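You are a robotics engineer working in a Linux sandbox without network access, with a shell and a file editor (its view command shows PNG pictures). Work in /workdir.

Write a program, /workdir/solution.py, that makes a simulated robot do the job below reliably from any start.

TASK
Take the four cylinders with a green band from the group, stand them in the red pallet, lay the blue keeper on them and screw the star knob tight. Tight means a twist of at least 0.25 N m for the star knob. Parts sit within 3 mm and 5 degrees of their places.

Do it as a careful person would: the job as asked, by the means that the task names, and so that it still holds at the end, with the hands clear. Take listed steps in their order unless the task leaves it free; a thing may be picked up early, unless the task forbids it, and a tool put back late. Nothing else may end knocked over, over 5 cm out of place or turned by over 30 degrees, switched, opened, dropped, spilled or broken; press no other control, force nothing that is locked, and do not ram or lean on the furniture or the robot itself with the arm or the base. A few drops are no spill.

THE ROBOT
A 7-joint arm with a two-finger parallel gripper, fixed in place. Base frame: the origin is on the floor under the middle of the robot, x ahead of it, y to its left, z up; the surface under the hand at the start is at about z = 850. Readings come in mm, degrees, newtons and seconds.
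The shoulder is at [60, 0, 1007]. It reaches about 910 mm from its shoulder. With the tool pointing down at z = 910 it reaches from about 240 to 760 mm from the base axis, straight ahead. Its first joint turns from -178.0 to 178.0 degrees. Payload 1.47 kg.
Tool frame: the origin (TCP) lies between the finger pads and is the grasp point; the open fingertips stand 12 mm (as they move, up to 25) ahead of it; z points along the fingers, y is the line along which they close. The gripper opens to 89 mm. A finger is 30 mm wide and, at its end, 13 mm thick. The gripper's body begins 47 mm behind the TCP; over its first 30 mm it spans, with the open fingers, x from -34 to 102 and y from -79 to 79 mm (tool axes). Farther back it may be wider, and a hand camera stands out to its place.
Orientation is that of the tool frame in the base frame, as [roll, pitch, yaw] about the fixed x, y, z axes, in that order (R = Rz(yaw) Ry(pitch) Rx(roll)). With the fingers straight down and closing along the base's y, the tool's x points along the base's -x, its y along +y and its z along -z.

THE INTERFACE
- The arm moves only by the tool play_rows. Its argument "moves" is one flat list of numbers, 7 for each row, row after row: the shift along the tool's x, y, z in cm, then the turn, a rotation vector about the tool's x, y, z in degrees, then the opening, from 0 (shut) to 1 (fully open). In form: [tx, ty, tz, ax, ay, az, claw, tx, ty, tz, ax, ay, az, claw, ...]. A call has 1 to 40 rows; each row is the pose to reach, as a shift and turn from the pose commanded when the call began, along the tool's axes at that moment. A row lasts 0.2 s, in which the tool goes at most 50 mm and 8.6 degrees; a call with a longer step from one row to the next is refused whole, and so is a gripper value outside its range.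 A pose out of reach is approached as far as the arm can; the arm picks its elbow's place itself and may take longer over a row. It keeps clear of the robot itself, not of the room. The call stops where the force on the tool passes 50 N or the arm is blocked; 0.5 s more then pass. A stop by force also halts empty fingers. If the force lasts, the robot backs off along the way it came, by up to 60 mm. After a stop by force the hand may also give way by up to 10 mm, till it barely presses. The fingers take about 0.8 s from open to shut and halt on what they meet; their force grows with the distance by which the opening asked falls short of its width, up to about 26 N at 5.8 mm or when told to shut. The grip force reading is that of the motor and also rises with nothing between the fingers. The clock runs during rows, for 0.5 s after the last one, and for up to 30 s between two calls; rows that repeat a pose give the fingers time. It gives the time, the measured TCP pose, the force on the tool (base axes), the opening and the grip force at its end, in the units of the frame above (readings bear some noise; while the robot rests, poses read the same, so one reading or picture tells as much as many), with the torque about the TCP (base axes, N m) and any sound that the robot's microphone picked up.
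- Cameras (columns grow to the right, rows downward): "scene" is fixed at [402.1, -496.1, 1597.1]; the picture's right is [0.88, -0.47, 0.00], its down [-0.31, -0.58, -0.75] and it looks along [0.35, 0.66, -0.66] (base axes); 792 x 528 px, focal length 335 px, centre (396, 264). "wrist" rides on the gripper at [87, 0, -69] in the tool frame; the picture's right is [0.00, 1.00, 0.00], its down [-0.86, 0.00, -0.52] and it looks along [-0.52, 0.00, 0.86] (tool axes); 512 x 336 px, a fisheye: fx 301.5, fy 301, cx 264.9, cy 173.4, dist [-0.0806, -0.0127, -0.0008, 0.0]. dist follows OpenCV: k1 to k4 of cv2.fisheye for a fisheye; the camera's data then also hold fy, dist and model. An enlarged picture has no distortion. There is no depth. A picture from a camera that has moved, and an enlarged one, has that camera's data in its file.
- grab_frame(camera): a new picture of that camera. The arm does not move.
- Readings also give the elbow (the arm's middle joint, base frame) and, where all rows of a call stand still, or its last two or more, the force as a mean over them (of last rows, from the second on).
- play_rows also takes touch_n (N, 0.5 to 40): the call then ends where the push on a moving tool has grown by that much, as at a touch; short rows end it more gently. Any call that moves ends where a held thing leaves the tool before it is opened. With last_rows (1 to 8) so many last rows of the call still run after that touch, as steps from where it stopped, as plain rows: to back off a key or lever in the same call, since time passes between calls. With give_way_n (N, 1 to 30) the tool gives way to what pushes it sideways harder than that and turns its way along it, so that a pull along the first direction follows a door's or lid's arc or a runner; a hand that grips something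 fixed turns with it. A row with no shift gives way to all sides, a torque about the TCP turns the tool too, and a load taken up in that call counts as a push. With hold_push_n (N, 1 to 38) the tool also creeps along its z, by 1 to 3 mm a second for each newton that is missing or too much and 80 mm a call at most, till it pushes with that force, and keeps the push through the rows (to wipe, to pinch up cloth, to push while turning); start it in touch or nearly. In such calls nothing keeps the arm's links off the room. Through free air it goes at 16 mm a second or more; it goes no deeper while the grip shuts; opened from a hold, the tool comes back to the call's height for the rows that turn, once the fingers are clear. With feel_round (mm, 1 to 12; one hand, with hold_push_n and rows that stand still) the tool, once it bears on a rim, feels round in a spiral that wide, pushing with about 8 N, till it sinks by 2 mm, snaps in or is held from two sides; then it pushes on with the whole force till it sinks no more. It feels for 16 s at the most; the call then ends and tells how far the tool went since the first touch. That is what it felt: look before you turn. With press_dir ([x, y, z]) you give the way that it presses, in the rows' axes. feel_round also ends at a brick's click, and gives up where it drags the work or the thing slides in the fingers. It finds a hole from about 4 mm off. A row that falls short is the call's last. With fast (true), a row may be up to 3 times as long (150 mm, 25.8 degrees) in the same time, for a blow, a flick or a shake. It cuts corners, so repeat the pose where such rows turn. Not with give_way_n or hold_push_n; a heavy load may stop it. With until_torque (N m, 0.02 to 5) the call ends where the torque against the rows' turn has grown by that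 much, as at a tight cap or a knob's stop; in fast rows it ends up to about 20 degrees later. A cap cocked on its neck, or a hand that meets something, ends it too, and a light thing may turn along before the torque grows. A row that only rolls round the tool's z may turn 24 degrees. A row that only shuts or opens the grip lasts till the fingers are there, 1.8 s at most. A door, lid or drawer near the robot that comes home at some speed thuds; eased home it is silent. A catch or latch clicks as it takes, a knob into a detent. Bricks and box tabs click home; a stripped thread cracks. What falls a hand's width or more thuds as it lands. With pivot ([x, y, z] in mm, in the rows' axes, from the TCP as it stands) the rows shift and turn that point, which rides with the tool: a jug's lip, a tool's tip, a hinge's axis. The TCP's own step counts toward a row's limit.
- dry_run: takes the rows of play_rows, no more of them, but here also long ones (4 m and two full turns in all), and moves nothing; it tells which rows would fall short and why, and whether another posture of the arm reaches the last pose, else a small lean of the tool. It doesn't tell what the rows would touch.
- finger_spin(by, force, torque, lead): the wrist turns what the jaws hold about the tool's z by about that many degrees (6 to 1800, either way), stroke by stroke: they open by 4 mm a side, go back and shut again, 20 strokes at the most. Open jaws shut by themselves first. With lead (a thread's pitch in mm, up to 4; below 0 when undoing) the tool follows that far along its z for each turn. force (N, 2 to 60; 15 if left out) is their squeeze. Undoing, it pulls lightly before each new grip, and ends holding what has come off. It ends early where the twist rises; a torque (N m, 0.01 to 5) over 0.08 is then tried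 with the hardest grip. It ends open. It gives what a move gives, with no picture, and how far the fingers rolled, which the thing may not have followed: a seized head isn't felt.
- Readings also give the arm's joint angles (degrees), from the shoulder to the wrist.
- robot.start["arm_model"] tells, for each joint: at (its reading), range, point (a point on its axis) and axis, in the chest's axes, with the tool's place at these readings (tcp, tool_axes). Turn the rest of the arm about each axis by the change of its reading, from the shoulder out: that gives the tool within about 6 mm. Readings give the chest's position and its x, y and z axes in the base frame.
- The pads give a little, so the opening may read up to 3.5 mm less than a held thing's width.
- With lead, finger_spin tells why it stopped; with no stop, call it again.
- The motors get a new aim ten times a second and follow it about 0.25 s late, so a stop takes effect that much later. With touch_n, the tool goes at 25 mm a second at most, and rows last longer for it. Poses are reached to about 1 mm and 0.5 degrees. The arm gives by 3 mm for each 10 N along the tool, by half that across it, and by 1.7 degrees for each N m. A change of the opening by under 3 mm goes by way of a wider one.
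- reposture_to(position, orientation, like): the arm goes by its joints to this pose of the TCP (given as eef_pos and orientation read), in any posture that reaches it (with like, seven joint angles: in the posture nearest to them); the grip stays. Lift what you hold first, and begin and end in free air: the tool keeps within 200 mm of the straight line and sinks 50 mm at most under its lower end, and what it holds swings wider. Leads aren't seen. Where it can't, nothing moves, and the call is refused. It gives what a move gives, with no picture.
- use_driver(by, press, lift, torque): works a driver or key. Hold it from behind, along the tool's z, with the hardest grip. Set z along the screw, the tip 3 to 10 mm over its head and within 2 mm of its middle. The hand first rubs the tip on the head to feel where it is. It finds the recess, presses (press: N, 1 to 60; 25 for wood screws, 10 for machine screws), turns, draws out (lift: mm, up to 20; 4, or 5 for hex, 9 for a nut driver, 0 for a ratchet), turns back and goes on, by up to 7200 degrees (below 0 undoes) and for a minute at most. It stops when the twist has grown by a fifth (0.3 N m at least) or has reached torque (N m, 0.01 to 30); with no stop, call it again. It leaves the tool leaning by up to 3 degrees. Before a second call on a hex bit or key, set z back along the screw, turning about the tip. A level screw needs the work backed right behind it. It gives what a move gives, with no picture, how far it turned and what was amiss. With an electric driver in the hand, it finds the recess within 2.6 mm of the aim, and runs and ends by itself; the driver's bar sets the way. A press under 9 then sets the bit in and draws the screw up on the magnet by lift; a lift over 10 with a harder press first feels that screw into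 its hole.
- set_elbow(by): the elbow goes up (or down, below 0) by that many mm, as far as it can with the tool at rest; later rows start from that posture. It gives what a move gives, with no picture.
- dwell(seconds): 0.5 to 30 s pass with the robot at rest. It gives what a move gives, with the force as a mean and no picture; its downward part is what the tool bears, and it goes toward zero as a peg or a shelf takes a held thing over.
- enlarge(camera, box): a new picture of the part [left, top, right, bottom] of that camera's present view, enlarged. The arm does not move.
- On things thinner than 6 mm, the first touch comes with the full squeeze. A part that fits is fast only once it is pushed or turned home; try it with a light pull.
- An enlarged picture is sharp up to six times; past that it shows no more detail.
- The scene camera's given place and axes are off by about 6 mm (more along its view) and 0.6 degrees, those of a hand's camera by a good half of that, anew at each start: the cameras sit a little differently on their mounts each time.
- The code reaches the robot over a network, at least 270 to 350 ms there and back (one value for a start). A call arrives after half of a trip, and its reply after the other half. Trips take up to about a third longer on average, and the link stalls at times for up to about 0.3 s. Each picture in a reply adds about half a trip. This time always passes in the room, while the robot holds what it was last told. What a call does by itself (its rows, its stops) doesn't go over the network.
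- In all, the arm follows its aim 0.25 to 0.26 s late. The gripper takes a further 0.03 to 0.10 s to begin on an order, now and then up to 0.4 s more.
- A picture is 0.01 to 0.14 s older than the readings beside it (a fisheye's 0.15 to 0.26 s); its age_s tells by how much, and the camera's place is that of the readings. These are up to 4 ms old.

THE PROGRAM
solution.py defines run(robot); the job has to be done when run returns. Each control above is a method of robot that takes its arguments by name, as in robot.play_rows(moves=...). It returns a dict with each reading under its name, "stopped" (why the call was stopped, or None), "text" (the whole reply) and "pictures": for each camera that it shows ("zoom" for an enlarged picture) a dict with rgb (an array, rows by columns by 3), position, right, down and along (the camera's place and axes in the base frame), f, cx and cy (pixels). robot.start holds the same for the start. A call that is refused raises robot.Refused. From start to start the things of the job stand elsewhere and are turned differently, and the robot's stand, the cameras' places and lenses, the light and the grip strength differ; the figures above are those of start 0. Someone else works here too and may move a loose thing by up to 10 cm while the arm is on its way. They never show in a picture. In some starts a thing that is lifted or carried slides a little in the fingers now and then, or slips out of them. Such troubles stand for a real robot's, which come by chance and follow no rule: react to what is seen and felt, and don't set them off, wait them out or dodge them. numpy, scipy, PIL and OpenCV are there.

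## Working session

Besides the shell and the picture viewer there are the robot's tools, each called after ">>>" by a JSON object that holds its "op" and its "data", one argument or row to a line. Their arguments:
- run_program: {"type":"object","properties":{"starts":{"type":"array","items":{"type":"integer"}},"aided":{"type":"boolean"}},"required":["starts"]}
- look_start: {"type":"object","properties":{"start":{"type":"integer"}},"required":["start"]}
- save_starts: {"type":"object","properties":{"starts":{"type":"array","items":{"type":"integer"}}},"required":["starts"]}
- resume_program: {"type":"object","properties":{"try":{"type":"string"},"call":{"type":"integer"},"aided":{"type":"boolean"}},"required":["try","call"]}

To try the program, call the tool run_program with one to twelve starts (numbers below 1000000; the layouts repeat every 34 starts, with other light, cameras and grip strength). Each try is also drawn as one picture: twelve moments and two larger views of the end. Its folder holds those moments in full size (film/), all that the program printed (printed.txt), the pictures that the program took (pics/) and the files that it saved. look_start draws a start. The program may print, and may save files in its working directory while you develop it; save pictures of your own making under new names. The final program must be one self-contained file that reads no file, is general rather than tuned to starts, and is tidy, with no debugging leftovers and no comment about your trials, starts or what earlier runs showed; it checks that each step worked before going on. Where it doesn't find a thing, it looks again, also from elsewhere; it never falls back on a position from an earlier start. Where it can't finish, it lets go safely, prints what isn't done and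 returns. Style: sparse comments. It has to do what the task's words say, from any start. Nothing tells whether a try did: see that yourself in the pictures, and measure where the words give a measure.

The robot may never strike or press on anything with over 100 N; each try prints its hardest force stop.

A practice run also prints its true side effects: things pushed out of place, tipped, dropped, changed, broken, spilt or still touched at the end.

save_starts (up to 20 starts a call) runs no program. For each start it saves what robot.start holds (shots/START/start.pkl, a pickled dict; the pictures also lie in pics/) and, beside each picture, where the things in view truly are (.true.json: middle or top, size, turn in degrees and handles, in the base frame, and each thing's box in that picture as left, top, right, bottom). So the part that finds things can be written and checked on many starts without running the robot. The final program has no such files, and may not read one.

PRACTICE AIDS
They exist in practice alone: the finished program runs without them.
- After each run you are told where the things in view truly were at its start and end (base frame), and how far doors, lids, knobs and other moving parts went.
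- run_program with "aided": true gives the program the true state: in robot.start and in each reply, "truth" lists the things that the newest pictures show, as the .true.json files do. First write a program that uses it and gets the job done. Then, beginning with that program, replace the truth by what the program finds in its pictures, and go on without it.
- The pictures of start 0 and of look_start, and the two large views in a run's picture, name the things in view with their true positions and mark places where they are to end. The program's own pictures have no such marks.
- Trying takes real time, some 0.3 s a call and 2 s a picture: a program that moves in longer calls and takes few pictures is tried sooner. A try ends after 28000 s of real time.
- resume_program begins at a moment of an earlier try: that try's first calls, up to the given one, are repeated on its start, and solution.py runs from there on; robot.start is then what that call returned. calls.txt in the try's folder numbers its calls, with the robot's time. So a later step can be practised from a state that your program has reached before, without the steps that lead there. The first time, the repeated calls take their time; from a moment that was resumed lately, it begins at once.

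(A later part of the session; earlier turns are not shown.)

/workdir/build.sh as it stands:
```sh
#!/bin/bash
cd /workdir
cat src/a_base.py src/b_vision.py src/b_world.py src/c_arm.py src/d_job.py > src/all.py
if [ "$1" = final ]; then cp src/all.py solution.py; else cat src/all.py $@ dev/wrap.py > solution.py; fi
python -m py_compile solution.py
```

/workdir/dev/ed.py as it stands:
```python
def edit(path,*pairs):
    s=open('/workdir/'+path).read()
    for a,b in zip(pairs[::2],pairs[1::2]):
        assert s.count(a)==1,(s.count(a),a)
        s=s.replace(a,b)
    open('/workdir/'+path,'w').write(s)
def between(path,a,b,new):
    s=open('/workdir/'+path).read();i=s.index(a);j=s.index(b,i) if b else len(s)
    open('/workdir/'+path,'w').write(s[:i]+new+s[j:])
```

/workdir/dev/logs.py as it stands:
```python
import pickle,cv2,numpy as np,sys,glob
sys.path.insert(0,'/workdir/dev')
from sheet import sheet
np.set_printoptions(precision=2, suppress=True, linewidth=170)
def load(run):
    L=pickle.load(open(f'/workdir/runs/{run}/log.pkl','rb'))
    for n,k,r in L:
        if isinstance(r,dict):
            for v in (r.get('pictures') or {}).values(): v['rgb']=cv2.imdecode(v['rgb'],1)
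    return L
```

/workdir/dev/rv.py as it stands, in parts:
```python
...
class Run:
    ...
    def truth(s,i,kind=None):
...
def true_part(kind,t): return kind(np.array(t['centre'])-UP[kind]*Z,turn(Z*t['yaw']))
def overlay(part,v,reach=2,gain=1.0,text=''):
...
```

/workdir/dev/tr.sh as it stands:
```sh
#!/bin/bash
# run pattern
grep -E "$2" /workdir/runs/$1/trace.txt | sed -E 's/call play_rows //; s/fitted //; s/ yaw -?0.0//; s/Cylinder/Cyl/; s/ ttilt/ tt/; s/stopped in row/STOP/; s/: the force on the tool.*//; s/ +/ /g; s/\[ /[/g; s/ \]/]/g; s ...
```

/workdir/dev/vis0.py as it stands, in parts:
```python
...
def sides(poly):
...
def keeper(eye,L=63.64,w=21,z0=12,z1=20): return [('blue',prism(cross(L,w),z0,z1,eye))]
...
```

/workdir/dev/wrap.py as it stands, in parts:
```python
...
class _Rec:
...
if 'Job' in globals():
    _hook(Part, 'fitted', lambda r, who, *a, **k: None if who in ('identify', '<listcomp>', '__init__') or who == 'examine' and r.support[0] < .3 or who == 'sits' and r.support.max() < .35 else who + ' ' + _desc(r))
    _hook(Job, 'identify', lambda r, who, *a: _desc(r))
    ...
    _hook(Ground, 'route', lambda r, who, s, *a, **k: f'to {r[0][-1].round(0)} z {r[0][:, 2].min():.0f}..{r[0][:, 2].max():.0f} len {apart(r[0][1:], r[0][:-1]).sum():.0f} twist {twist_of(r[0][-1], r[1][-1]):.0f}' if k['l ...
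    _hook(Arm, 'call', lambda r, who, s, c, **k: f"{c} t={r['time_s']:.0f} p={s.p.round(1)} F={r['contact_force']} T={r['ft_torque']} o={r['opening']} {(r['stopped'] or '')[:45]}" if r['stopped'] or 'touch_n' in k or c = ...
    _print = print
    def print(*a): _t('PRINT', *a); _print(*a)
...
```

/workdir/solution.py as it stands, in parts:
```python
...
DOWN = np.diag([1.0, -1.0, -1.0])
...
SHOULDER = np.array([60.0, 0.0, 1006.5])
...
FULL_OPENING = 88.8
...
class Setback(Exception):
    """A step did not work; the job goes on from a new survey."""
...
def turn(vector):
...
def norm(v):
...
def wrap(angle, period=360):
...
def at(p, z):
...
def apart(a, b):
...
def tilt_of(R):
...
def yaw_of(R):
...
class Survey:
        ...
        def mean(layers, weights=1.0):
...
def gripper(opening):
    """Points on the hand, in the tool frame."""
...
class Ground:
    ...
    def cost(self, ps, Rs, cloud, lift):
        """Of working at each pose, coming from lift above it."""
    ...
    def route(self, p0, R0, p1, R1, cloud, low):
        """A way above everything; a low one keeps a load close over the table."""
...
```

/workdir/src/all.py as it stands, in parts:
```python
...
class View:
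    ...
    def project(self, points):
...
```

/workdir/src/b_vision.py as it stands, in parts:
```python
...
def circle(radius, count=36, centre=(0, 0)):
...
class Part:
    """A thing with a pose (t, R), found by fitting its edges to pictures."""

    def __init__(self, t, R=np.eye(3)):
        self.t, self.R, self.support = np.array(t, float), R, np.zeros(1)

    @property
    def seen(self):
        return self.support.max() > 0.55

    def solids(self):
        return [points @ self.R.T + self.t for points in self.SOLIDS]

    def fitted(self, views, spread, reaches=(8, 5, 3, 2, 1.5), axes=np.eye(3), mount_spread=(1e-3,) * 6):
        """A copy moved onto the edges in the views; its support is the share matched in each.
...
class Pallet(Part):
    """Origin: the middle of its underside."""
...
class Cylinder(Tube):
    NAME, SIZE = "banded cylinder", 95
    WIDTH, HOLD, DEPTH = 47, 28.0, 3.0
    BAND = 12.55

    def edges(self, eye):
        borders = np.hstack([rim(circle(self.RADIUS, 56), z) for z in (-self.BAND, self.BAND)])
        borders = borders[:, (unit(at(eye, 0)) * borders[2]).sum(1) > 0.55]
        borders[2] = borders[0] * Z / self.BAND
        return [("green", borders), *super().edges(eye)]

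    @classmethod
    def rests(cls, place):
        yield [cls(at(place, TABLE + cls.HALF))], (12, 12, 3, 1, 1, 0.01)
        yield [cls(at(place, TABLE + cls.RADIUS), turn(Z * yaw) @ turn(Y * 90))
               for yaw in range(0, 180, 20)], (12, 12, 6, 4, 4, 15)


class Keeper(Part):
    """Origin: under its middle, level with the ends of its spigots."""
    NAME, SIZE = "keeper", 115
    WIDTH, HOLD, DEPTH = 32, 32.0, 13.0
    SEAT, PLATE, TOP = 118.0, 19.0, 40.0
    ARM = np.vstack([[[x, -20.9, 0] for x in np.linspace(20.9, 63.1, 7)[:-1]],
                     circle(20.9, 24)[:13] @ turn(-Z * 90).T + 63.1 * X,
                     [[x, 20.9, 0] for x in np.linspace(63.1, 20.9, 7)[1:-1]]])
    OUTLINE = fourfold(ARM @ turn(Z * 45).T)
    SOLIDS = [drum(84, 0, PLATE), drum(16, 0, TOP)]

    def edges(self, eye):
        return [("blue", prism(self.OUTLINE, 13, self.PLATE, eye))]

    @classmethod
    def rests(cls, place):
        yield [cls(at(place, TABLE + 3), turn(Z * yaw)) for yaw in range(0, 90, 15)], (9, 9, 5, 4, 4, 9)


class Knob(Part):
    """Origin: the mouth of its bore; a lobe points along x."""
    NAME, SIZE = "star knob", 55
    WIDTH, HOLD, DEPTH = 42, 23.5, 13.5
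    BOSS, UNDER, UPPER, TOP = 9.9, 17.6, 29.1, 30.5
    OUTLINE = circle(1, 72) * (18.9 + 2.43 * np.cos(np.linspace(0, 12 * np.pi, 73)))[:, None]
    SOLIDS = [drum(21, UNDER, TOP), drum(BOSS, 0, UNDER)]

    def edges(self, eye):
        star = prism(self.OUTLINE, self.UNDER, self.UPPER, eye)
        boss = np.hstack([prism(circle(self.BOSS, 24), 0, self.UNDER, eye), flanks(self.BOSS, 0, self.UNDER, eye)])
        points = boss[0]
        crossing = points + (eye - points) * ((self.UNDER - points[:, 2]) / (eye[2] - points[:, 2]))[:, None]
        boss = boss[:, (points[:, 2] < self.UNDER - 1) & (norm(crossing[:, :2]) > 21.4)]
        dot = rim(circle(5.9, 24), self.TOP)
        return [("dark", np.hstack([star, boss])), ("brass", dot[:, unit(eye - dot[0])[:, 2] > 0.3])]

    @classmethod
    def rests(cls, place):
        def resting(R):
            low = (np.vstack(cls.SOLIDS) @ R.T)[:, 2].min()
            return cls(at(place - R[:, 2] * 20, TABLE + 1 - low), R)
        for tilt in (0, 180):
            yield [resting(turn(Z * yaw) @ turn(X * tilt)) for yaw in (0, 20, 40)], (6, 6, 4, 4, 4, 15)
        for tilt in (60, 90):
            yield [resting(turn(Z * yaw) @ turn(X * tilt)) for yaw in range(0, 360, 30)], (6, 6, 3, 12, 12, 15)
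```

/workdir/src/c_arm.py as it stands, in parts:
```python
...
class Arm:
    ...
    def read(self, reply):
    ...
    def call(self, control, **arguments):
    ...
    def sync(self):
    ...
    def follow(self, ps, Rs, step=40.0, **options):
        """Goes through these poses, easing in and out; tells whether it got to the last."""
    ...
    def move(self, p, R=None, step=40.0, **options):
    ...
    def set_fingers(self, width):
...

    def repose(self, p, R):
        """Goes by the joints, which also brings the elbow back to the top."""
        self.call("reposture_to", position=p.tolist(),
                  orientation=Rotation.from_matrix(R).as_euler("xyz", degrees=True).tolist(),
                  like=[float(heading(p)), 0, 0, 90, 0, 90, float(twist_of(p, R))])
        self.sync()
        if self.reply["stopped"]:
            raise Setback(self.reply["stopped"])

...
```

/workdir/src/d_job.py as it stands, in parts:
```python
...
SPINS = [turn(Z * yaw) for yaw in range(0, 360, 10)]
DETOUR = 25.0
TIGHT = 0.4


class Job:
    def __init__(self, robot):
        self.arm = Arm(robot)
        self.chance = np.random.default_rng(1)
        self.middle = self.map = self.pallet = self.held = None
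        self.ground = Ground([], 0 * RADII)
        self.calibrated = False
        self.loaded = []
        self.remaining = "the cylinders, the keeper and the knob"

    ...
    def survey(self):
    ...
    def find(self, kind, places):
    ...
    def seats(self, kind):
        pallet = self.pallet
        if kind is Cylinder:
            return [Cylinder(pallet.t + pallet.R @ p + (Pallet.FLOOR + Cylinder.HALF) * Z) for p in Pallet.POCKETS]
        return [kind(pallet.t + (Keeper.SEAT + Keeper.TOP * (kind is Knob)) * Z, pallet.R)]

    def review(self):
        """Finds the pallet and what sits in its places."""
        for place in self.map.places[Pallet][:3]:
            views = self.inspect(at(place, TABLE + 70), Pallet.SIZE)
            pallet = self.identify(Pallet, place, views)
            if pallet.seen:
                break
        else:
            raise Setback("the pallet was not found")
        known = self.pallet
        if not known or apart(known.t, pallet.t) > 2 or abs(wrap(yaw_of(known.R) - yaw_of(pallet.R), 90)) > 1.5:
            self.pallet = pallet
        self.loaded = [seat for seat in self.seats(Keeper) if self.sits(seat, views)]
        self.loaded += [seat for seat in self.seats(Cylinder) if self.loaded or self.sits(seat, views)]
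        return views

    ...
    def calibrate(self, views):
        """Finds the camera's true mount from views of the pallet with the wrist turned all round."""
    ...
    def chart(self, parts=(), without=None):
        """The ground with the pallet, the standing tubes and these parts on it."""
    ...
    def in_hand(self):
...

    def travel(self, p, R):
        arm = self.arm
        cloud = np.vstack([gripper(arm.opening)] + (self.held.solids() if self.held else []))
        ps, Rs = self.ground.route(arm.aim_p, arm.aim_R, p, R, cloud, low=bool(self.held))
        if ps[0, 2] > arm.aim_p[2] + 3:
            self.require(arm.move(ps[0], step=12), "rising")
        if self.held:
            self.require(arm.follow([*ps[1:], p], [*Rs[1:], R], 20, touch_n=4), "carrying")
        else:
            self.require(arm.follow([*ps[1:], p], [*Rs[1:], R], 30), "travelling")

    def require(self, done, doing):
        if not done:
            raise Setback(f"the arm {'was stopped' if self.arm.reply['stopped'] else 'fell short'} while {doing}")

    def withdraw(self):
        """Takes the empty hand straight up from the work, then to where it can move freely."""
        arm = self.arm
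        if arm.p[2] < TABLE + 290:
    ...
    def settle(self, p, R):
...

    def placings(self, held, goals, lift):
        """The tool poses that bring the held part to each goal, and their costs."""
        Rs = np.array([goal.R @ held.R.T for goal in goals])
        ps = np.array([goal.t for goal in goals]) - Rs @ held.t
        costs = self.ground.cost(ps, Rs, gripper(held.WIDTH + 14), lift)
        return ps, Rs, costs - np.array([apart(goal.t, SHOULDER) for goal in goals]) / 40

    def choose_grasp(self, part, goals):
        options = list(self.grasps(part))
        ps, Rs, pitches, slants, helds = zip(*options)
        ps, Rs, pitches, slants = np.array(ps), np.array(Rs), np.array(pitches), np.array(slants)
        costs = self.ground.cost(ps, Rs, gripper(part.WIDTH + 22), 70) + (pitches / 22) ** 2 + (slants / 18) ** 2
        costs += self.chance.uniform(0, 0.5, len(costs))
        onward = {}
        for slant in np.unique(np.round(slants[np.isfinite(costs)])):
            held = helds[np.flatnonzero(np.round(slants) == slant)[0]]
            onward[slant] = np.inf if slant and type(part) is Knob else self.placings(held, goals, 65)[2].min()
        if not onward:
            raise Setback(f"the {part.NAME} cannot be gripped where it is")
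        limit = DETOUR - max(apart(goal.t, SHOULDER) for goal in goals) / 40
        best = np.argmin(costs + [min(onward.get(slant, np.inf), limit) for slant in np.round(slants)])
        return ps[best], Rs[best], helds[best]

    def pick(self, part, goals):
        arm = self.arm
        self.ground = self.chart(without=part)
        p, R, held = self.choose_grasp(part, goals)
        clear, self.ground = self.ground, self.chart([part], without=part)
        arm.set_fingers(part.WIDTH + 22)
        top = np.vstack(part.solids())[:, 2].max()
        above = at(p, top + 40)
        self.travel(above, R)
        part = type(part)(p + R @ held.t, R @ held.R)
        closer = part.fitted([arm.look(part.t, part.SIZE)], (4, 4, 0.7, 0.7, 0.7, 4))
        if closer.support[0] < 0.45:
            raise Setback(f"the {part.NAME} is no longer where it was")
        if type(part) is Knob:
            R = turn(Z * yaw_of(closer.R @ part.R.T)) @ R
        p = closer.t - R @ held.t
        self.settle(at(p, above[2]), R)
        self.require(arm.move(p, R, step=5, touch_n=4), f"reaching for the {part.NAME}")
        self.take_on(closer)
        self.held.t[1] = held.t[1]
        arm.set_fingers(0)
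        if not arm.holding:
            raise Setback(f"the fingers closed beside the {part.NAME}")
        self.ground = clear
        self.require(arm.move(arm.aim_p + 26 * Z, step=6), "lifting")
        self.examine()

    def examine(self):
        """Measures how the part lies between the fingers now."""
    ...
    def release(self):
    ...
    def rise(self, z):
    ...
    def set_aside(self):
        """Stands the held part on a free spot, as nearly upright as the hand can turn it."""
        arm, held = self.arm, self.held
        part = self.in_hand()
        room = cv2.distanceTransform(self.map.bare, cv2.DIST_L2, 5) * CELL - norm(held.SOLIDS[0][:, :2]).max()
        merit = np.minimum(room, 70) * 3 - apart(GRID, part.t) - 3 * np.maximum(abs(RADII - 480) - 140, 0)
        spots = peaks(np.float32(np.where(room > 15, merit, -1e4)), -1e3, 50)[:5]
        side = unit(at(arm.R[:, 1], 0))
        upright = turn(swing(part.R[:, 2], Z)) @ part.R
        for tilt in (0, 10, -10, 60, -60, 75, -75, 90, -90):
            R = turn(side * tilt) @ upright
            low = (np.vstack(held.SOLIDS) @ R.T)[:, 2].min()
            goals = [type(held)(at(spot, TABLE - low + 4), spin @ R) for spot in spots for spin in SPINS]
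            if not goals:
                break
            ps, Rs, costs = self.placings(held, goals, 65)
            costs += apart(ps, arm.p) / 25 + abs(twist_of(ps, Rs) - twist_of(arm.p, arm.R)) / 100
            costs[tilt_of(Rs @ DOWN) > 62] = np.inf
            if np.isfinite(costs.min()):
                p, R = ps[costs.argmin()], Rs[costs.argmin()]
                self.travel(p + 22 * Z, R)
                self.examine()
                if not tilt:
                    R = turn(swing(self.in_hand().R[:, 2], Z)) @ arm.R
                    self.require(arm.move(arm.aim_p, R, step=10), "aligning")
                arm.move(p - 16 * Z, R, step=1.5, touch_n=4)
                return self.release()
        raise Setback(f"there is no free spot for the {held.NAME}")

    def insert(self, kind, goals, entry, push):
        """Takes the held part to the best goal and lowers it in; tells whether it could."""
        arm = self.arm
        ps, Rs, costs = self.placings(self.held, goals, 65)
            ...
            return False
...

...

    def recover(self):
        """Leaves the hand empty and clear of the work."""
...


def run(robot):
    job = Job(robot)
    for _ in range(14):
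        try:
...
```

```bash
cd /workdir && cat > dev/x2.py <<'EOF'
from ed import *
edit('src/b_vision.py',
'''    WIDTH, HOLD, DEPTH = 47, 28.0, 3.0
''','''    WIDTH, HOLD, DEPTH, LIFT = 47, 28.0, 3.0, 65
    ENTRY, PUSH = 15.0, 12
''',
'''    WIDTH, HOLD, DEPTH = 32, 32.0, 13.0
''','''    WIDTH, HOLD, DEPTH, LIFT = 32, 32.0, 13.0, 65
    ENTRY, PUSH = 54.0, 8
''',
'''    WIDTH, HOLD, DEPTH = 42, 23.5, 13.5
''','''    WIDTH, HOLD, DEPTH, LIFT = 42, 23.5, 13.5, 35
    ENTRY, PUSH = 7.0, 3
''',
'''    """A thing with a pose (t, R), found by fitting its edges to pictures."""
''','''    """A thing with a pose (t, R), found by fitting its edges to pictures.

    A loose part is WIDTH wide where it is gripped, HOLD up its axis and DEPTH ahead of the TCP.
    It goes into its place by ENTRY, with no more than PUSH, and the hand needs LIFT above that.
    """
''')
J='src/d_job.py'
edit(J,
'''DETOUR = 25.0
TIGHT = 0.4
''','''NUDGES = [0 * X, 0 * X, *circle(2, 6)[[0, 3, 1, 4, 2, 5]], *circle(3.8, 10)[:-1]]
DETOUR = 25.0
LEAD, TIGHT = 1.25, 0.35
''',
'''        self.calibrated = False
        self.loaded = []
''','''        self.calibrated = self.tight = False
        self.loaded = []
''',
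'''        return [kind(pallet.t + (Keeper.SEAT + Keeper.TOP * (kind is Knob)) * Z, pallet.R)]
''','''        return [kind(pallet.t + (Keeper.SEAT if kind is Keeper else Pallet.STUD - Knob.ENTRY) * Z, pallet.R)]
''',
'''        for place in self.map.places[Pallet][:3]:
''','''        known = self.pallet
        for place in sorted(self.map.places[Pallet][:3], key=lambda p: apart(p, known.t) if known else 0):
''',
'''        known = self.pallet
        if not known or apart''','''        if not known or apart''',
'''        costs = self.ground.cost(ps, Rs, gripper(held.WIDTH + 14), lift)''','''        costs = self.ground.cost(ps, Rs, gripper(held.WIDTH + 14), held.LIFT)''',
'''def placings(self, held, goals, lift):''','''def placings(self, held, goals):''',
'''self.placings(held, goals, 65)[2].min()''','''self.placings(held, goals)[2].min()''',
'''ps, Rs, costs = self.placings(held, goals, 65)''','''ps, Rs, costs = self.placings(held, goals)''',
'''gripper(part.WIDTH + 22), 70) + (pitches / 22) ** 2 + (slants / 18) ** 2
        costs += self.chance.uniform(0, 0.5, len(costs))''','''gripper(part.WIDTH + 22), part.LIFT)
        costs += (pitches / 22) ** 2 + (slants / 18) ** 2 + self.chance.uniform(0, 0.5, len(costs))''',
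'''    def pick(self, part, goals):
        arm = self.arm
''','''    def grip(self, part, goals):
        arm = self.arm
''',
'''        self.ground = clear
        self.require(arm.move(arm.aim_p + 26 * Z, step=6), "lifting")
        self.examine()
''','''        self.ground = clear
''')
between(J,'    def travel(self','    def require(','''    def travel(self, p, R):
        """A load goes slowly and stops at a touch; it goes on if it has only slid a little."""
        arm, held = self.arm, self.held
        for _ in range(4):
            cloud = np.vstack([gripper(arm.opening)] + (self.held.solids() if held else []))
            ps, Rs = self.ground.route(arm.aim_p, arm.aim_R, p, R, cloud, low=bool(held))
            if ps[0, 2] > arm.aim_p[2] + 3:
                self.require(arm.move(ps[0], step=12), "rising")
            if not held:
                return self.require(arm.follow([*ps[1:], p], [*Rs[1:], R], 30), "travelling")
            if arm.follow([*ps[1:], p], [*Rs[1:], R], 20, touch_n=4):
                return
            self.examine()
            if norm(self.held.t - held.t) > 8:
                break
        raise Setback(f"the arm was stopped while carrying the {held.NAME}")

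''')
between(J,'    def insert(self','    def recover(','''    def insert(self, goals):
        """Takes the held part to the best goal and lowers it in; tells whether it could."""
        arm, kind = self.arm, type(self.held)
        ps, Rs, costs = self.placings(self.held, goals)
        best = costs.argmin()
        if not np.isfinite(costs[best]) or kind is Knob and tilt_of(self.held.R @ DOWN) > 6:
            return False
        goal = goals[best]
        self.travel(ps[best] + (kind.ENTRY + 12) * Z, Rs[best])
        for nudge in NUDGES[:8 if kind is Cylinder else None]:
            view = self.examine()
            if kind is Cylinder:
                pallet = self.pallet.fitted([view], (1, 1, 0.01, 0.01, 0.01, 0.5), (6, 4, 2.5, 1.5))
                if pallet.support[0] < 0.12:
                    raise Setback("the pallet is no longer where it was")
                goal = kind(pallet.t + pallet.R @ self.pallet.R.T @ (goal.t - self.pallet.t), goal.R)
                self.pallet = pallet
            R = goal.R @ self.held.R.T
            p = goal.t - R @ self.held.t + goal.R @ nudge
            self.settle(p + (kind.ENTRY + 5) * Z, R)
            arm.move(p - 4 * Z, R, step=1.5, touch_n=kind.PUSH)
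            if kind is Knob and arm.holding:
                arm.press(5)
            self.examine()
            if self.in_hand().t[2] < goal.t[2] + 3.5:
                return True
            self.require(arm.move(at(arm.aim_p, p[2] + kind.ENTRY + 8), R, step=6), "backing out")
        raise Setback(f"the {kind.NAME} does not go into its place")

    # ---- the steps

    def load(self, kind, places, seats, spins):
        """Fetches a part and puts it in; tells whether it is there, still held."""
        goals = [kind(seat.t, spin @ seat.R) for seat in seats for spin in spins]
        self.grip(self.find(kind, places), goals)
        self.require(self.arm.move(self.arm.aim_p + 26 * Z, step=6), "lifting")
        self.examine()
        if self.insert(goals):
            return True
        self.set_aside()
        return False

    def tighten(self):
        """Screws down the knob, which is on the stud and between the fingers."""
        arm, self.held = self.arm, None
        for _ in range(6):
            reply = arm.spin(by=720, lead=LEAD, torque=TIGHT)
            print(reply["text"][reply["text"].find("fingers rolled"):], arm.p.round(1), reply["ft_torque"])
            if reply["stopped"] or reply["fingers rolled"] < 600:
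                break
        arm.set_fingers(0)
        for _ in range(2):
            r = arm.call("play_rows", moves=[v for i in range(1, 16) for v in (0, 0, 0, 0, 0, i, 0)], until_torque=TIGHT)
            print(r["stopped"], r["ft_torque"], r["orientation"], r["opening"])
            r = arm.call("dwell", seconds=1)
            print(r["stopped"], r["ft_torque"], r["orientation"], r["mean force"])
            arm.sync()
        arm.set_fingers(Knob.WIDTH + 18)
        self.tight = True
        self.rise(arm.p[2] + 40)

    def advance(self):
        """Does the next step that the pallet needs; tells whether the job is finished."""
        self.survey()
        views = self.review()
        self.ground = self.chart()
        if not self.calibrated:
            self.calibrate(views)
        empty = [seat for seat in self.seats(Cylinder) if all(apart(seat.t, other.t) > 5 for other in self.loaded)]
        if empty:
            self.remaining = f"{len(empty)} cylinder(s), the keeper and the knob"
            places = [p for p in self.map.places[Cylinder] if all(apart(p, seat.t) > 40 for seat in self.loaded)]
            places[:len(empty)] = sorted(places[:len(empty)], key=lambda p: apart(p, SHOULDER))
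            if self.load(Cylinder, places, empty, SPINS):
                self.release()
        elif len(self.loaded) == 4:
            self.remaining = "the keeper and the knob"
            if self.load(Keeper, self.map.places[Keeper], self.seats(Keeper), SPINS[::9]):
                self.release()
        else:
            self.remaining = "the knob"
            return self.fasten(views)
        return False

    def fasten(self, views):
        """Puts on the knob and tightens it; tells whether it is seen to be down on the keeper."""
        seat, = self.seats(Knob)
        knob = max((Knob(seat.t - 4 * Z, turn(Z * yaw)).fitted(views, (2, 2, 6, 1, 1, 15)) for yaw in (0, 20, 40)),
                   key=lambda part: part.support.mean())
        if knob.seen and apart(knob.t, seat.t) < 5:
            if self.tight and knob.t[2] < self.pallet.t[2] + Keeper.SEAT + Keeper.TOP + 3.5:
                return True
            self.grip(Knob(knob.t, turn(Z * yaw_of(knob.R))), [Knob(knob.t, spin) for spin in SPINS])
            self.tighten()
        elif self.load(Knob, self.map.places[Knob], [Knob(seat.t)], SPINS):
            self.tighten()
        return False

''')
edit(J,'for _ in range(14):','for _ in range(24):')
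edit('src/c_arm.py','''    def repose(self''','''    def press(self, force):
        """Bears down for a moment, giving way to the sides."""
        self.call("play_rows", moves=[0, 0, 0, 0, 0, 0, self.claw] * 8, hold_push_n=force, give_way_n=2)
        self.sync()

    def spin(self, **arguments):
        reply = self.call("finger_spin", **arguments)
        self.claw = min(self.opening / FULL_OPENING, 1.0)
        self.sync()
        return reply

    def repose(self''')
edit('dev/wrap.py',"'touch_n' in k or","'touch_n' in k or 'hold_push_n' in k or 'until_torque' in k or",
"who in ('identify', '<listcomp>', '__init__')","who in ('identify', '<listcomp>', '__init__') or who == '<genexpr>' and r.support.max() < .5")
EOF
(cd dev && python x2.py) && ./build.sh && python -c "
exec(open('solution.py').read()); print(np.array(NUDGES).round(1)[:9])"
```

```text
[[ 0.   0.   0. ]
 [ 0.   0.   0. ]
 [ 2.   0.   0. ]
 [-2.   0.   0. ]
 [ 1.   1.7  0. ]
 [-1.  -1.7  0. ]
 [-1.   1.7  0. ]
 [ 1.  -1.7  0. ]
 [ 3.8  0.   0. ]]
```

>>> {"op": "run_program", "data": {
  "starts": [0,3,14,6,16,21],
  "aided": true
}}

```text
start 0: the program ran to its end; ended at 972 s after 361 calls; force stops 0; side effects: none; picture: runs/025_start0/film.png
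truly, at the start (base frame, mm): transfer pallet middle [186.0, 324.0, 936.0], turned 77.0 degrees; banded cylinder middle [324.0, 483.0, 909.0], turned 151.0 degrees; banded cylinder middle [544.0, 306.0, 909.0], turned 142.0 degrees; banded cylinder middle [363.0, 696.0, 909.0], turned 90.0 degrees; banded cylinder middle [184.0, 575.0, 909.0], turned -93.0 degrees; keeper cross middle [403.0, 110.0, 874.0], turned -20.0 degrees; star knob middle [549.0, 103.0, 869.0], turned -30.0 degrees
truly, at the end (base frame, mm): transfer pallet middle [186.0, 324.0, 936.0], turned 77.0 degrees; banded cylinder middle [239.0, 357.0, 921.0], turned 72.0 degrees; banded cylinder middle [153.0, 378.0, 921.0], turned 167.0 degrees; banded cylinder middle [220.0, 271.0, 921.0], turned 140.0 degrees; banded cylinder middle [132.0, 291.0, 921.0], turned 19.0 degrees; keeper cross middle [186.0, 325.0, 988.0], turned -13.0 degrees; star knob middle [186.0, 324.0, 1023.0], turned -9.0 degrees
Setback: the banded cylinder is no longer where it was.
fingers rolled: 720.0
strokes: 5 [ 186.   324.  1049.4] [0.0, 0.0, 0.03]
fingers rolled: 720.0
strokes: 6 [ 186.3  325.  1047.3] [0.02, -0.01, 0.02]
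fingers rolled: 720.0
strokes: 6 [ 185.6  324.6 1046.5] [0.03, -0.02, -0.01]
fingers rolled: 11.0
strokes: 2
stopped: the twist at the wrist rose to the torque asked for [ 186.   324.3 1046.1] [0.06, 0.01, -0.01]
stopped in row 3: the torque grew by the amount asked; the commanded pose is now the measured one [-0.21, -0.14, -0.02] [-179.4, -0.7, 51.1] 39.4
None [-0.29, -0.25, 0.18] [-179.4, -0.7, 51.5] [-0.32, 0.21, 0.4]
stopped in row 3: the torque grew by the amount asked; the commanded pose is now the measured one [-0.07, -0.11, -0.22] [-179.6, -0.7, 50.9] 39.4
None [-0.23, -0.41, 0.02] [-179.6, -0.6, 51.3] [-0.12, 0.45, 0.09]
Done: four cylinders and the keeper are on the pallet, and the knob is tight.

start 3: the program ran to its end; ended at 1114 s after 451 calls; force stops 0; side effects: none; picture: runs/025_start3/film.png
truly, at the start (base frame, mm): transfer pallet middle [150.0, 611.0, 936.0], turned -114.0 degrees; banded cylinder middle [342.0, 392.0, 909.0], turned -100.0 degrees; banded cylinder middle [283.0, 714.0, 909.0], turned 158.0 degrees; banded cylinder middle [260.0, 471.0, 909.0], turned 52.0 degrees; banded cylinder middle [572.0, 367.0, 909.0], turned 156.0 degrees; keeper cross middle [332.0, 228.0, 872.0], turned 45.0 degrees; star knob middle [618.0, 167.0, 865.0], turned 111.0 degrees; keeper tray middle [472.0, 222.0, 857.0], turned -47.0 degrees
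truly, at the end (base frame, mm): transfer pallet middle [150.0, 611.0, 936.0], turned -114.0 degrees; banded cylinder middle [208.0, 634.0, 921.0], turned -130.0 degrees; banded cylinder middle [173.0, 551.0, 921.0], turned -162.0 degrees; banded cylinder middle [126.0, 670.0, 921.0], turned 132.0 degrees; banded cylinder middle [91.0, 587.0, 921.0], turned 7.0 degrees; keeper cross middle [150.0, 611.0, 988.0], turned 66.0 degrees; star knob middle [150.0, 611.0, 1023.0], turned 122.0 degrees
Setback: the pallet was not found.
Setback: the pallet was not found.
Setback: the pallet was not found.
Setback: the star knob is no longer where it was.
fingers rolled: 720.0
strokes: 6 [ 150.2  611.  1049.5] [0.01, -0.04, 0.01]
fingers rolled: 720.0
strokes: 6 [ 150.2  610.6 1047.1] [-0.03, 0.01, -0.02]
fingers rolled: 720.0
strokes: 6 [ 150.   610.1 1044.8] [0.02, 0.01, -0.01]
fingers rolled: 11.0
strokes: 2
stopped: the twist at the wrist rose to the torque asked for [ 149.5  610.4 1044.1] [-0.02, 0.0, 0.01]
stopped in row 3: the torque grew by the amount asked; the commanded pose is now the measured one [0.22, 0.4, -0.17] [-179.6, -1.6, 62.0] 39.2
None [-0.11, 0.39, -0.22] [-179.7, -1.6, 62.1] [-0.28, 0.21, 0.4]
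stopped in row 3: the torque grew by the amount asked; the commanded pose is now the measured one [-0.32, -0.36, -0.1] [-179.6, -1.7, 61.5] 39.2
None [-0.05, -0.5, 0.05] [-179.7, -1.7, 61.6] [-0.34, 0.21, 0.41]
Done: four cylinders and the keeper are on the pallet, and the knob is tight.

start 14: the program ran to its end; ended at 1137 s after 432 calls; force stops 0; side effects: none; picture: runs/025_start14/film.png
truly, at the start (base frame, mm): transfer pallet middle [427.0, 135.0, 936.0], turned -15.0 degrees; banded cylinder middle [657.0, -26.0, 909.0], turned 44.0 degrees; banded cylinder middle [628.0, 80.0, 909.0], turned 75.0 degrees; banded cylinder middle [710.0, 149.0, 909.0], turned 127.0 degrees; banded cylinder middle [623.0, 175.0, 909.0], turned -164.0 degrees; keeper cross middle [628.0, -155.0, 873.0], turned -70.0 degrees; star knob middle [434.0, -417.0, 865.0], turned 48.0 degrees; keeper tray middle [548.0, -230.0, 857.0], turned -90.0 degrees; black cylinder middle [760.0, -33.0, 909.0], turned 21.0 degrees
truly, at the end (base frame, mm): transfer pallet middle [427.0, 135.0, 936.0], turned -15.0 degrees; banded cylinder middle [395.0, 190.0, 921.0], turned 124.0 degrees; banded cylinder middle [481.0, 167.0, 921.0], turned 24.0 degrees; banded cylinder middle [372.0, 103.0, 921.0], turned 136.0 degrees; banded cylinder middle [458.0, 81.0, 921.0], turned 107.0 degrees; keeper cross middle [427.0, 135.0, 988.0], turned -15.0 degrees; star knob middle [427.0, 135.0, 1023.0], turned -2.0 degrees
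Setback: the banded cylinder is no longer where it was.
Setback: the banded cylinder is no longer where it was.
fingers rolled: 553.0
strokes: 4 [ 426.7  134.8 1052.1] [-0.01, -0.01, -0.03]
None [-0.16, -0.15, 0.01] [-179.3, -0.7, -6.3] 39.8
None [-0.13, -0.14, -0.1] [-179.3, -0.5, -6.5] [3.5, 0.47, -0.2]
None [-0.14, -0.08, 0.04] [-179.2, -0.4, -21.4] 39.8
None [-0.09, -0.01, 0.0] [-179.2, -0.1, -21.4] [0.03, -0.05, 2.47]
fingers rolled: 720.0
strokes: 5 [ 426.7  135.5 1048.7] [-0.03, 0.03, -0.02]
fingers rolled: 720.0
strokes: 5 [ 426.7  135.9 1046.3] [-0.03, 0.03, 0.01]
fingers rolled: 134.0
strokes: 3
stopped: the twist at the wrist rose to the torque asked for [ 426.8  134.6 1045.7] [0.01, 0.01, 0.01]
stopped in row 3: the torque grew by the amount asked; the commanded pose is now the measured one [-0.09, 0.05, 0.1] [-179.8, 0.5, -62.0] 39.0
None [0.23, -0.32, -0.17] [-179.9, 0.4, -62.0] [0.17, 0.41, 1.15]
stopped in row 3: the torque grew by the amount asked; the commanded pose is now the measured one [0.21, -0.57, -0.05] [179.9, 0.5, -62.6] 39.0
None [-0.17, 0.16, 0.08] [-180.0, 0.4, -62.5] [0.2, 0.15, 0.83]
Done: four cylinders and the keeper are on the pallet, and the knob is tight.

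start 6: the program ran to its end; ended at 762 s after 415 calls; force stops 0; side effects: none; picture: runs/025_start6/film.png
truly, at the start (base frame, mm): transfer pallet middle [192.0, 398.0, 936.0], turned 105.0 degrees; banded cylinder middle [-7.0, 744.0, 909.0], turned 146.0 degrees; banded cylinder middle [112.0, 634.0, 909.0], turned 133.0 degrees; banded cylinder middle [372.0, 352.0, 909.0], turned -116.0 degrees; banded cylinder middle [166.0, 554.0, 909.0], turned 161.0 degrees; keeper cross middle [448.0, 613.0, 872.0], turned -133.0 degrees; star knob middle [557.0, 399.0, 865.0], turned 97.0 degrees; keeper tray middle [502.0, 503.0, 857.0], turned 3.0 degrees
truly, at the end (base frame, mm): transfer pallet middle [192.0, 398.0, 936.0], turned 105.0 degrees; banded cylinder middle [-7.0, 744.0, 909.0], turned 146.0 degrees; banded cylinder middle [247.0, 366.0, 921.0], turned -18.0 degrees; banded cylinder middle [223.0, 453.0, 921.0], turned -66.0 degrees; banded cylinder middle [137.0, 429.0, 921.0], turned -129.0 degrees; keeper cross middle [448.0, 613.0, 872.0], turned -133.0 degrees; star knob middle [557.0, 399.0, 865.0], turned 97.0 degrees
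Setback: reposture_to was refused: it found no way there; nothing moved.
Setback: reposture_to was refused: it found no way there; nothing moved.
Setback: reposture_to was refused: it found no way there; nothing moved.
Setback: reposture_to was refused: it found no way there; nothing moved.
Setback: the banded cylinder is no longer where it was.
Setback: reposture_to was refused: it found no way there; nothing moved.
Setback: the banded cylinder is no longer where it was.
Setback: reposture_to was refused: it found no way there; nothing moved.
Setback: reposture_to was refused: it found no way there; nothing moved.
Setback: reposture_to was refused: it found no way there; nothing moved.
Setback: reposture_to was refused: it found no way there; nothing moved.
Setback: reposture_to was refused: it found no way there; nothing moved.
Setback: reposture_to was refused: it found no way there; nothing moved.
Setback: the banded cylinder is no longer where it was.
Setback: reposture_to was refused: it found no way there; nothing moved.
Setback: reposture_to was refused: it found no way there; nothing moved.
Setback: reposture_to was refused: it found no way there; nothing moved.
Setback: the banded cylinder is no longer where it was.
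Setback: the banded cylinder is no longer where it was.
Setback: the banded cylinder is no longer where it was.
Setback: reposture_to was refused: it found no way there; nothing moved.
Not done: 1 cylinder(s), the keeper and the knob.

start 16: the program ran to its end; ended at 1067 s after 403 calls; force stops 0; side effects: none; picture: runs/025_start16/film.png
truly, at the start (base frame, mm): transfer pallet middle [364.0, 112.0, 936.0], turned 115.0 degrees; banded cylinder middle [662.0, 173.0, 909.0], turned 63.0 degrees; banded cylinder middle [439.0, 272.0, 909.0], turned 174.0 degrees; banded cylinder middle [532.0, 18.0, 909.0], turned -154.0 degrees; banded cylinder middle [763.0, 295.0, 909.0], turned 107.0 degrees; keeper cross middle [360.0, -329.0, 872.0], turned 100.0 degrees; star knob middle [581.0, -168.0, 865.0], turned 171.0 degrees
truly, at the end (base frame, mm): transfer pallet middle [364.0, 112.0, 936.0], turned 115.0 degrees; banded cylinder middle [341.0, 52.0, 921.0], turned -87.0 degrees; banded cylinder middle [386.0, 171.0, 921.0], turned -176.0 degrees; banded cylinder middle [423.0, 90.0, 921.0], turned -144.0 degrees; banded cylinder middle [304.0, 134.0, 921.0], turned 68.0 degrees; keeper cross middle [364.0, 112.0, 988.0], turned -156.0 degrees; star knob middle [364.0, 112.0, 1023.0], turned -121.0 degrees
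Setback: the banded cylinder is no longer where it was.
Setback: the banded cylinder is no longer where it was.
fingers rolled: 720.0
strokes: 5 [ 363.9  112.5 1050.5] [-0.01, -0.01, -0.02]
fingers rolled: 720.0
strokes: 5 [ 364.6  112.9 1048. ] [0.01, 0.0, -0.01]
fingers rolled: 720.0
strokes: 5 [ 363.5  111.9 1046.1] [-0.06, 0.0, 0.0]
fingers rolled: 11.0
strokes: 2
stopped: the twist at the wrist rose to the torque asked for [ 363.8  112.1 1046.6] [-0.01, -0.01, 0.02]
stopped in row 3: the torque grew by the amount asked; the commanded pose is now the measured one [-0.02, -0.32, -0.08] [179.4, -1.5, 0.0] 39.2
None [0.25, -0.14, -0.03] [179.4, -1.5, 0.1] [0.17, -0.01, 0.69]
stopped in row 4: the torque grew by the amount asked; the commanded pose is now the measured one [-0.06, -0.06, -0.27] [179.4, -1.3, -1.0] 39.2
None [0.14, -0.24, -0.16] [179.4, -1.2, -0.5] [0.18, 0.2, 0.87]
Done: four cylinders and the keeper are on the pallet, and the knob is tight.

start 21: the program ran to its end; ended at 1099 s after 404 calls; force stops 0; side effects: none; picture: runs/025_start21/film.png
truly, at the start (base frame, mm): transfer pallet middle [408.0, 66.0, 936.0], turned 56.0 degrees; banded cylinder middle [643.0, 247.0, 909.0], turned -161.0 degrees; banded cylinder middle [596.0, 69.0, 909.0], turned -149.0 degrees; banded cylinder middle [620.0, -13.0, 909.0], turned 158.0 degrees; banded cylinder middle [670.0, 148.0, 909.0], turned -22.0 degrees; keeper cross middle [634.0, -240.0, 871.0], turned 81.0 degrees; star knob middle [501.0, -340.0, 869.0], turned 14.0 degrees; keeper tray middle [476.0, -230.0, 857.0], turned -90.0 degrees
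truly, at the end (base frame, mm): transfer pallet middle [408.0, 66.0, 936.0], turned 56.0 degrees; banded cylinder middle [346.0, 54.0, 921.0], turned 128.0 degrees; banded cylinder middle [470.0, 78.0, 921.0], turned -108.0 degrees; banded cylinder middle [396.0, 127.0, 921.0], turned -141.0 degrees; banded cylinder middle [420.0, 3.0, 921.0], turned -152.0 degrees; keeper cross middle [408.0, 65.0, 988.0], turned 56.0 degrees; star knob middle [408.0, 66.0, 1023.0], turned 51.0 degrees
Setback: the banded cylinder is no longer where it was.
Setback: the banded cylinder is no longer where it was.
fingers rolled: 720.0
strokes: 5 [ 408.7   66.1 1051.7] [0.02, -0.02, -0.04]
fingers rolled: 720.0
strokes: 5 [ 407.6   65.5 1048.7] [0.02, 0.0, -0.01]
fingers rolled: 720.0
strokes: 5 [ 409.    65.5 1046.3] [-0.01, 0.01, -0.02]
fingers rolled: 1.0
strokes: 2
stopped: the twist at the wrist rose to the torque asked for [ 408.6   65.3 1046.2] [-0.01, 0.03, -0.01]
stopped in row 3: the torque grew by the amount asked; the commanded pose is now the measured one [0.42, -0.15, -0.23] [180.0, 0.5, 171.0] 39.3
None [-0.45, -0.03, -0.14] [179.8, 0.5, 171.3] [0.05, -0.05, 0.22]
stopped in row 3: the torque grew by the amount asked; the commanded pose is now the measured one [-0.32, -0.08, -0.21] [179.7, 0.5, 170.9] 39.3
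None [-0.45, 0.11, -0.05] [179.7, 0.5, 171.1] [0.13, 0.16, -0.03]
Setback: the arm fell short while travelling.
Done: four cylinders and the keeper are on the pallet, and the knob is tight.
```

```bash
cd /workdir && echo 6; dev/tr.sh 025_start6 'PRINT|identify Cyl|grip|choose' | sed -n '10,26p'; echo 3; dev/tr.sh 025_start3 'PRINT Set|identify Pal' | head -24
```

```text
6
#127 PRINT Setback: reposture_to was refused: it found no way there; nothing moved.
#154 identify Cyl [111.7 633.7 910.1] tilt 0.3 sup [0.77 0.72 0.69] err [-0.3 -0.3 1.1] tt 0
#154 choose_grasp [112. 634. 941.] r 636 twist -35 lean 0
#157 grip Cyl [112.6 634.2 909.6] tilt 0.3 sup [0.75] err [0.6 0.2 0.6] tt 0
#202 identify Cyl [-7.3 743.4 910.3] tilt 0.3 sup [0.8 0.68 0.7] err [-0.3 -0.6 1.3] tt 0
#202 choose_grasp [-7. 742. 941.] r 745 twist 5 lean 30
#205 grip Cyl [-6.5 744. 910.2] tilt 0.3 sup [0.24] err [0.5 -0. 1.2] tt 0
#205 PRINT Setback: the banded cylinder is no longer where it was.
#212 PRINT Setback: reposture_to was refused: it found no way there; nothing moved.
#239 identify Cyl [-7.2 743.5 910.3] tilt 0.3 sup [0.79 0.72 0.71] err [-0.2 -0.5 1.3] tt 0
#239 choose_grasp [-7. 742. 941.] r 745 twist -5 lean 30
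#242 grip Cyl [-6. 744.5 910.3] tilt 0.4 sup [0.27] err [1. 0.5 1.3] tt 0
#242 PRINT Setback: the banded cylinder is no longer where it was.
#248 PRINT Setback: reposture_to was refused: it found no way there; nothing moved.
#252 PRINT Setback: reposture_to was refused: it found no way there; nothing moved.
#256 PRINT Setback: reposture_to was refused: it found no way there; nothing moved.
#260 PRINT Setback: reposture_to was refused: it found no way there; nothing moved.
3
#29 identify Pallet [147.3 610.7 850.] tilt 0.0 sup [1. 1. 0.92] err [-2.7 -0.3 -0.] yaw 0.6 tt 0
#86 identify Pallet [149.7 610.8 850.] tilt 0.0 sup [0.78 0.89 0.77] err [-0.3 -0.2 -0.] yaw 0.4 tt 0
#133 identify Pallet [148.6 610.5 850.] tilt 0.0 sup [0.73 0.71 0.59] err [-1.4 -0.5 0.] yaw 0.4 tt 0
#182 identify Pallet [148.8 611. 850.] tilt 0.0 sup [0.59 0.68 0.56] err [-1.2 -0. 0.] yaw 0.4 tt 0
#229 identify Pallet [148.8 612.5 850.] tilt 0.0 sup [0.59 0.7 0.51] err [-1.2 1.5 0.] yaw 0.5 tt 0
#278 identify Pallet [162. 591.4 850.] tilt 0.0 sup [0.19 0.07 0.1] err [12. -19.6 -0.] yaw 19.9 tt 0
#284 identify Pallet [48.7 861.8 850.] tilt 0.0 sup [0.06 0.06 0.03] err [-101.3 250.8 -0.] yaw -13.5 tt 0
#284 PRINT Setback: the pallet was not found.
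#305 identify Pallet [161. 591.5 850.] tilt 0.0 sup [0.23 0.07 0.07] err [11. -19.5 -0.] yaw 20.7 tt 0
#311 identify Pallet [68.2 873.9 850.] tilt 0.0 sup [0.08 0.17 0.06] err [-81.8 262.9 -0.] yaw -21.2 tt 0
#311 PRINT Setback: the pallet was not found.
#332 identify Pallet [162.3 590.7 850.] tilt 0.0 sup [0.2 0.05 0.11] err [12.3 -20.3 -0.] yaw 20.0 tt 0
#338 identify Pallet [48.6 854. 850.] tilt 0.0 sup [0.15 0.09 0.02] err [-101.4 243. 0.] yaw -20.2 tt 0
#338 PRINT Setback: the pallet was not found.
#359 identify Pallet [149.6 611.1 850.] tilt 0.0 sup [0.48 0.67 0.42] err [-0.4 0.1 0.] yaw 0.5 tt 0
#368 PRINT Setback: the star knob is no longer where it was.
#392 identify Pallet [149.6 610.8 850.] tilt 0.0 sup [0.51 0.67 0.42] err [-0.4 -0.2 -0.] yaw 0.4 tt 0
#451 identify Pallet [150. 611.5 850.] tilt 0.0 sup [0.48 0.68 0.41] err [0. 0.5 -0.] yaw 0.5 tt 0
```

```bash
cd /workdir && for s in 0 14 16 21; do echo $s; dev/tr.sh 025_start$s 'PRINT Set|identify Cyl| grip ' | grep -B2 PRINT | grep -v '^--' | cut -c1-125; done; grep -h "^#" runs/025_start21/trace.txt | tail -12 | cut -c1-170
```

```text
0
#185 identify Cyl [361.8 697.5 909.6] tilt 0.1 sup [0.87 0.7 0.85] err [-1.2 1.5 0.6] tt 0
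#188 grip Cyl [363.3 696. 909.7] tilt 0.3 sup [0.37] err [0.3 -0. 0.7] tt 0
#188 PRINT Setback: the banded cylinder is no longer where it was.
14
#187 identify Cyl [710.3 149. 910.6] tilt 0.2 sup [0.86 0.7 0.76] err [0.3 0. 1.6] tt 0
#190 grip Cyl [709.9 148.7 910.8] tilt 0.2 sup [0.34] err [-0.1 -0.3 1.8] tt 0
#190 PRINT Setback: the banded cylinder is no longer where it was.
#220 identify Cyl [709.7 149.7 910.5] tilt 0.3 sup [0.9 0.67 0.76] err [-0.3 0.7 1.5] tt 0
#223 grip Cyl [708.5 149.5 910.6] tilt 0.5 sup [0.26] err [-1.5 0.5 1.6] tt 0
#223 PRINT Setback: the banded cylinder is no longer where it was.
16
#191 identify Cyl [763.1 295.4 909.4] tilt 0.1 sup [0.84 0.66 0.81] err [0.1 0.4 0.4] tt 0
#194 grip Cyl [763.1 295.4 909.5] tilt 0.1 sup [0.23] err [0.1 0.4 0.5] tt 0
#194 PRINT Setback: the banded cylinder is no longer where it was.
#224 identify Cyl [763.7 295. 909.] tilt 0.2 sup [0.87 0.68 0.81] err [0.7 -0. -0.] tt 0
#227 grip Cyl [764.4 295.4 908.8] tilt 0.2 sup [0.23] err [1.4 0.4 -0.2] tt 0
#227 PRINT Setback: the banded cylinder is no longer where it was.
21
#48 identify Cyl [596.1 69.1 910.3] tilt 0.2 sup [0.86 0.3 0.72] err [0.1 0.1 1.3] tt 0
#51 grip Cyl [596.8 68.3 910.2] tilt 0.3 sup [0.02] err [0.8 -0.7 1.2] tt 0
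#51 PRINT Setback: the banded cylinder is no longer where it was.
#223 identify Cyl [643.3 247.5 910.8] tilt 0.2 sup [0.78 0.67 0.79] err [0.3 0.5 1.8] tt 0
#226 grip Cyl [643.2 247. 910.7] tilt 0.2 sup [0.22] err [0.2 -0. 1.7] tt 0
#226 PRINT Setback: the banded cylinder is no longer where it was.
#307 grip Keeper [634.5 -241.2 850.9] tilt 0.8 sup [0.77] err [0.7 -1.3 -0.1] yaw 0.5 tt 1
#355 grip Knob [500.3 -341.5 854.2] tilt 0.5 sup [0.9] err [0.2 -1.4 0.4] yaw 0.1 tt 0
#383 PRINT Setback: the arm fell short while travelling.
#376 PRINT stopped in row 3: the torque grew by the amount asked; the commanded pose is now the measured one [0.42, -0.15, -0.23] [180.0, 0.5, 171.0] 39.3
#377 PRINT None [-0.45, -0.03, -0.14] [179.8, 0.5, 171.3] [0.05, -0.05, 0.22]
#378 call play_rows t=1047 p=[ 408.7   65.9 1046. ] F=[-1.2, 0.0, 0.1] T=[-0.32, -0.08, -0.21] o=39.3 stopped in row 3: the torque grew by the amou
#378 PRINT stopped in row 3: the torque grew by the amount asked; the commanded pose is now the measured one [-0.32, -0.08, -0.21] [179.7, 0.5, 170.9] 39.3
#379 PRINT None [-0.45, 0.11, -0.05] [179.7, 0.5, 171.1] [0.13, 0.16, -0.03]
#383 PRINT Setback: the arm fell short while travelling.
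#404 identify Pallet [408.5  66.  850. ] tilt 0.0 sup [0.4  0.61 0.42] err [ 0.5 -0.  -0. ] yaw -0.3 ttilt 0
#404 fitted sits Keeper [408.3  65.6 968.7] tilt 0.1 sup [0.65 0.94 0.62] err [0.3 0.6 0.7] yaw 0.0 ttilt 0
#404 fitted <genexpr> Knob [ 408.4   65.7 1007.3] tilt 0.5 sup [0.88 0.97 0.64] err [ 0.3 -0.2 -0.5] yaw -0.0 ttilt 0
#404 fitted <genexpr> Knob [ 408.4   65.7 1007.3] tilt 0.5 sup [0.87 0.98 0.62] err [ 0.3 -0.2 -0.5] yaw 0.0 ttilt 0
#404 fitted <genexpr> Knob [ 408.4   65.7 1007.3] tilt 0.5 sup [0.88 0.97 0.64] err [ 0.3 -0.2 -0.5] yaw -0.1 ttilt 0
#404 PRINT Done: four cylinders and the keeper are on the pallet, and the knob is tight.
```

```bash
cd /workdir/dev && cat > t6.py <<'EOF'
from rv import *
import sys
ims=[]
for a in sys.argv[2:]:
    n,k=a.split(':');k=int(k);r=Run(n);v=r.view(k);kind=globals()[sys.argv[1]]
    T=r.truth(k,kind); t=min(T,key=lambda t:np.hypot(*(np.array(v.project(np.array(t['centre'])))-256)))
    p=true_part(kind,t).fitted([v],(4,4,.7,.7,.7,4))
    ims.append(cv2.resize(overlay(p,v,1.5,1.3,f'{a} {p.support.round(2)}'),(440,440)))
while len(ims)%3: ims.append(0*ims[0])
cv2.imwrite('../pics/k_a.png',np.vstack([np.hstack(ims[i:i+3]) for i in range(0,len(ims),3)]))
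EOF
python t6.py Cylinder 025_start6:205 025_start0:188 025_start14:223 025_start16:194 025_start21:226 025_start21:51
```

```text
(no output)
```

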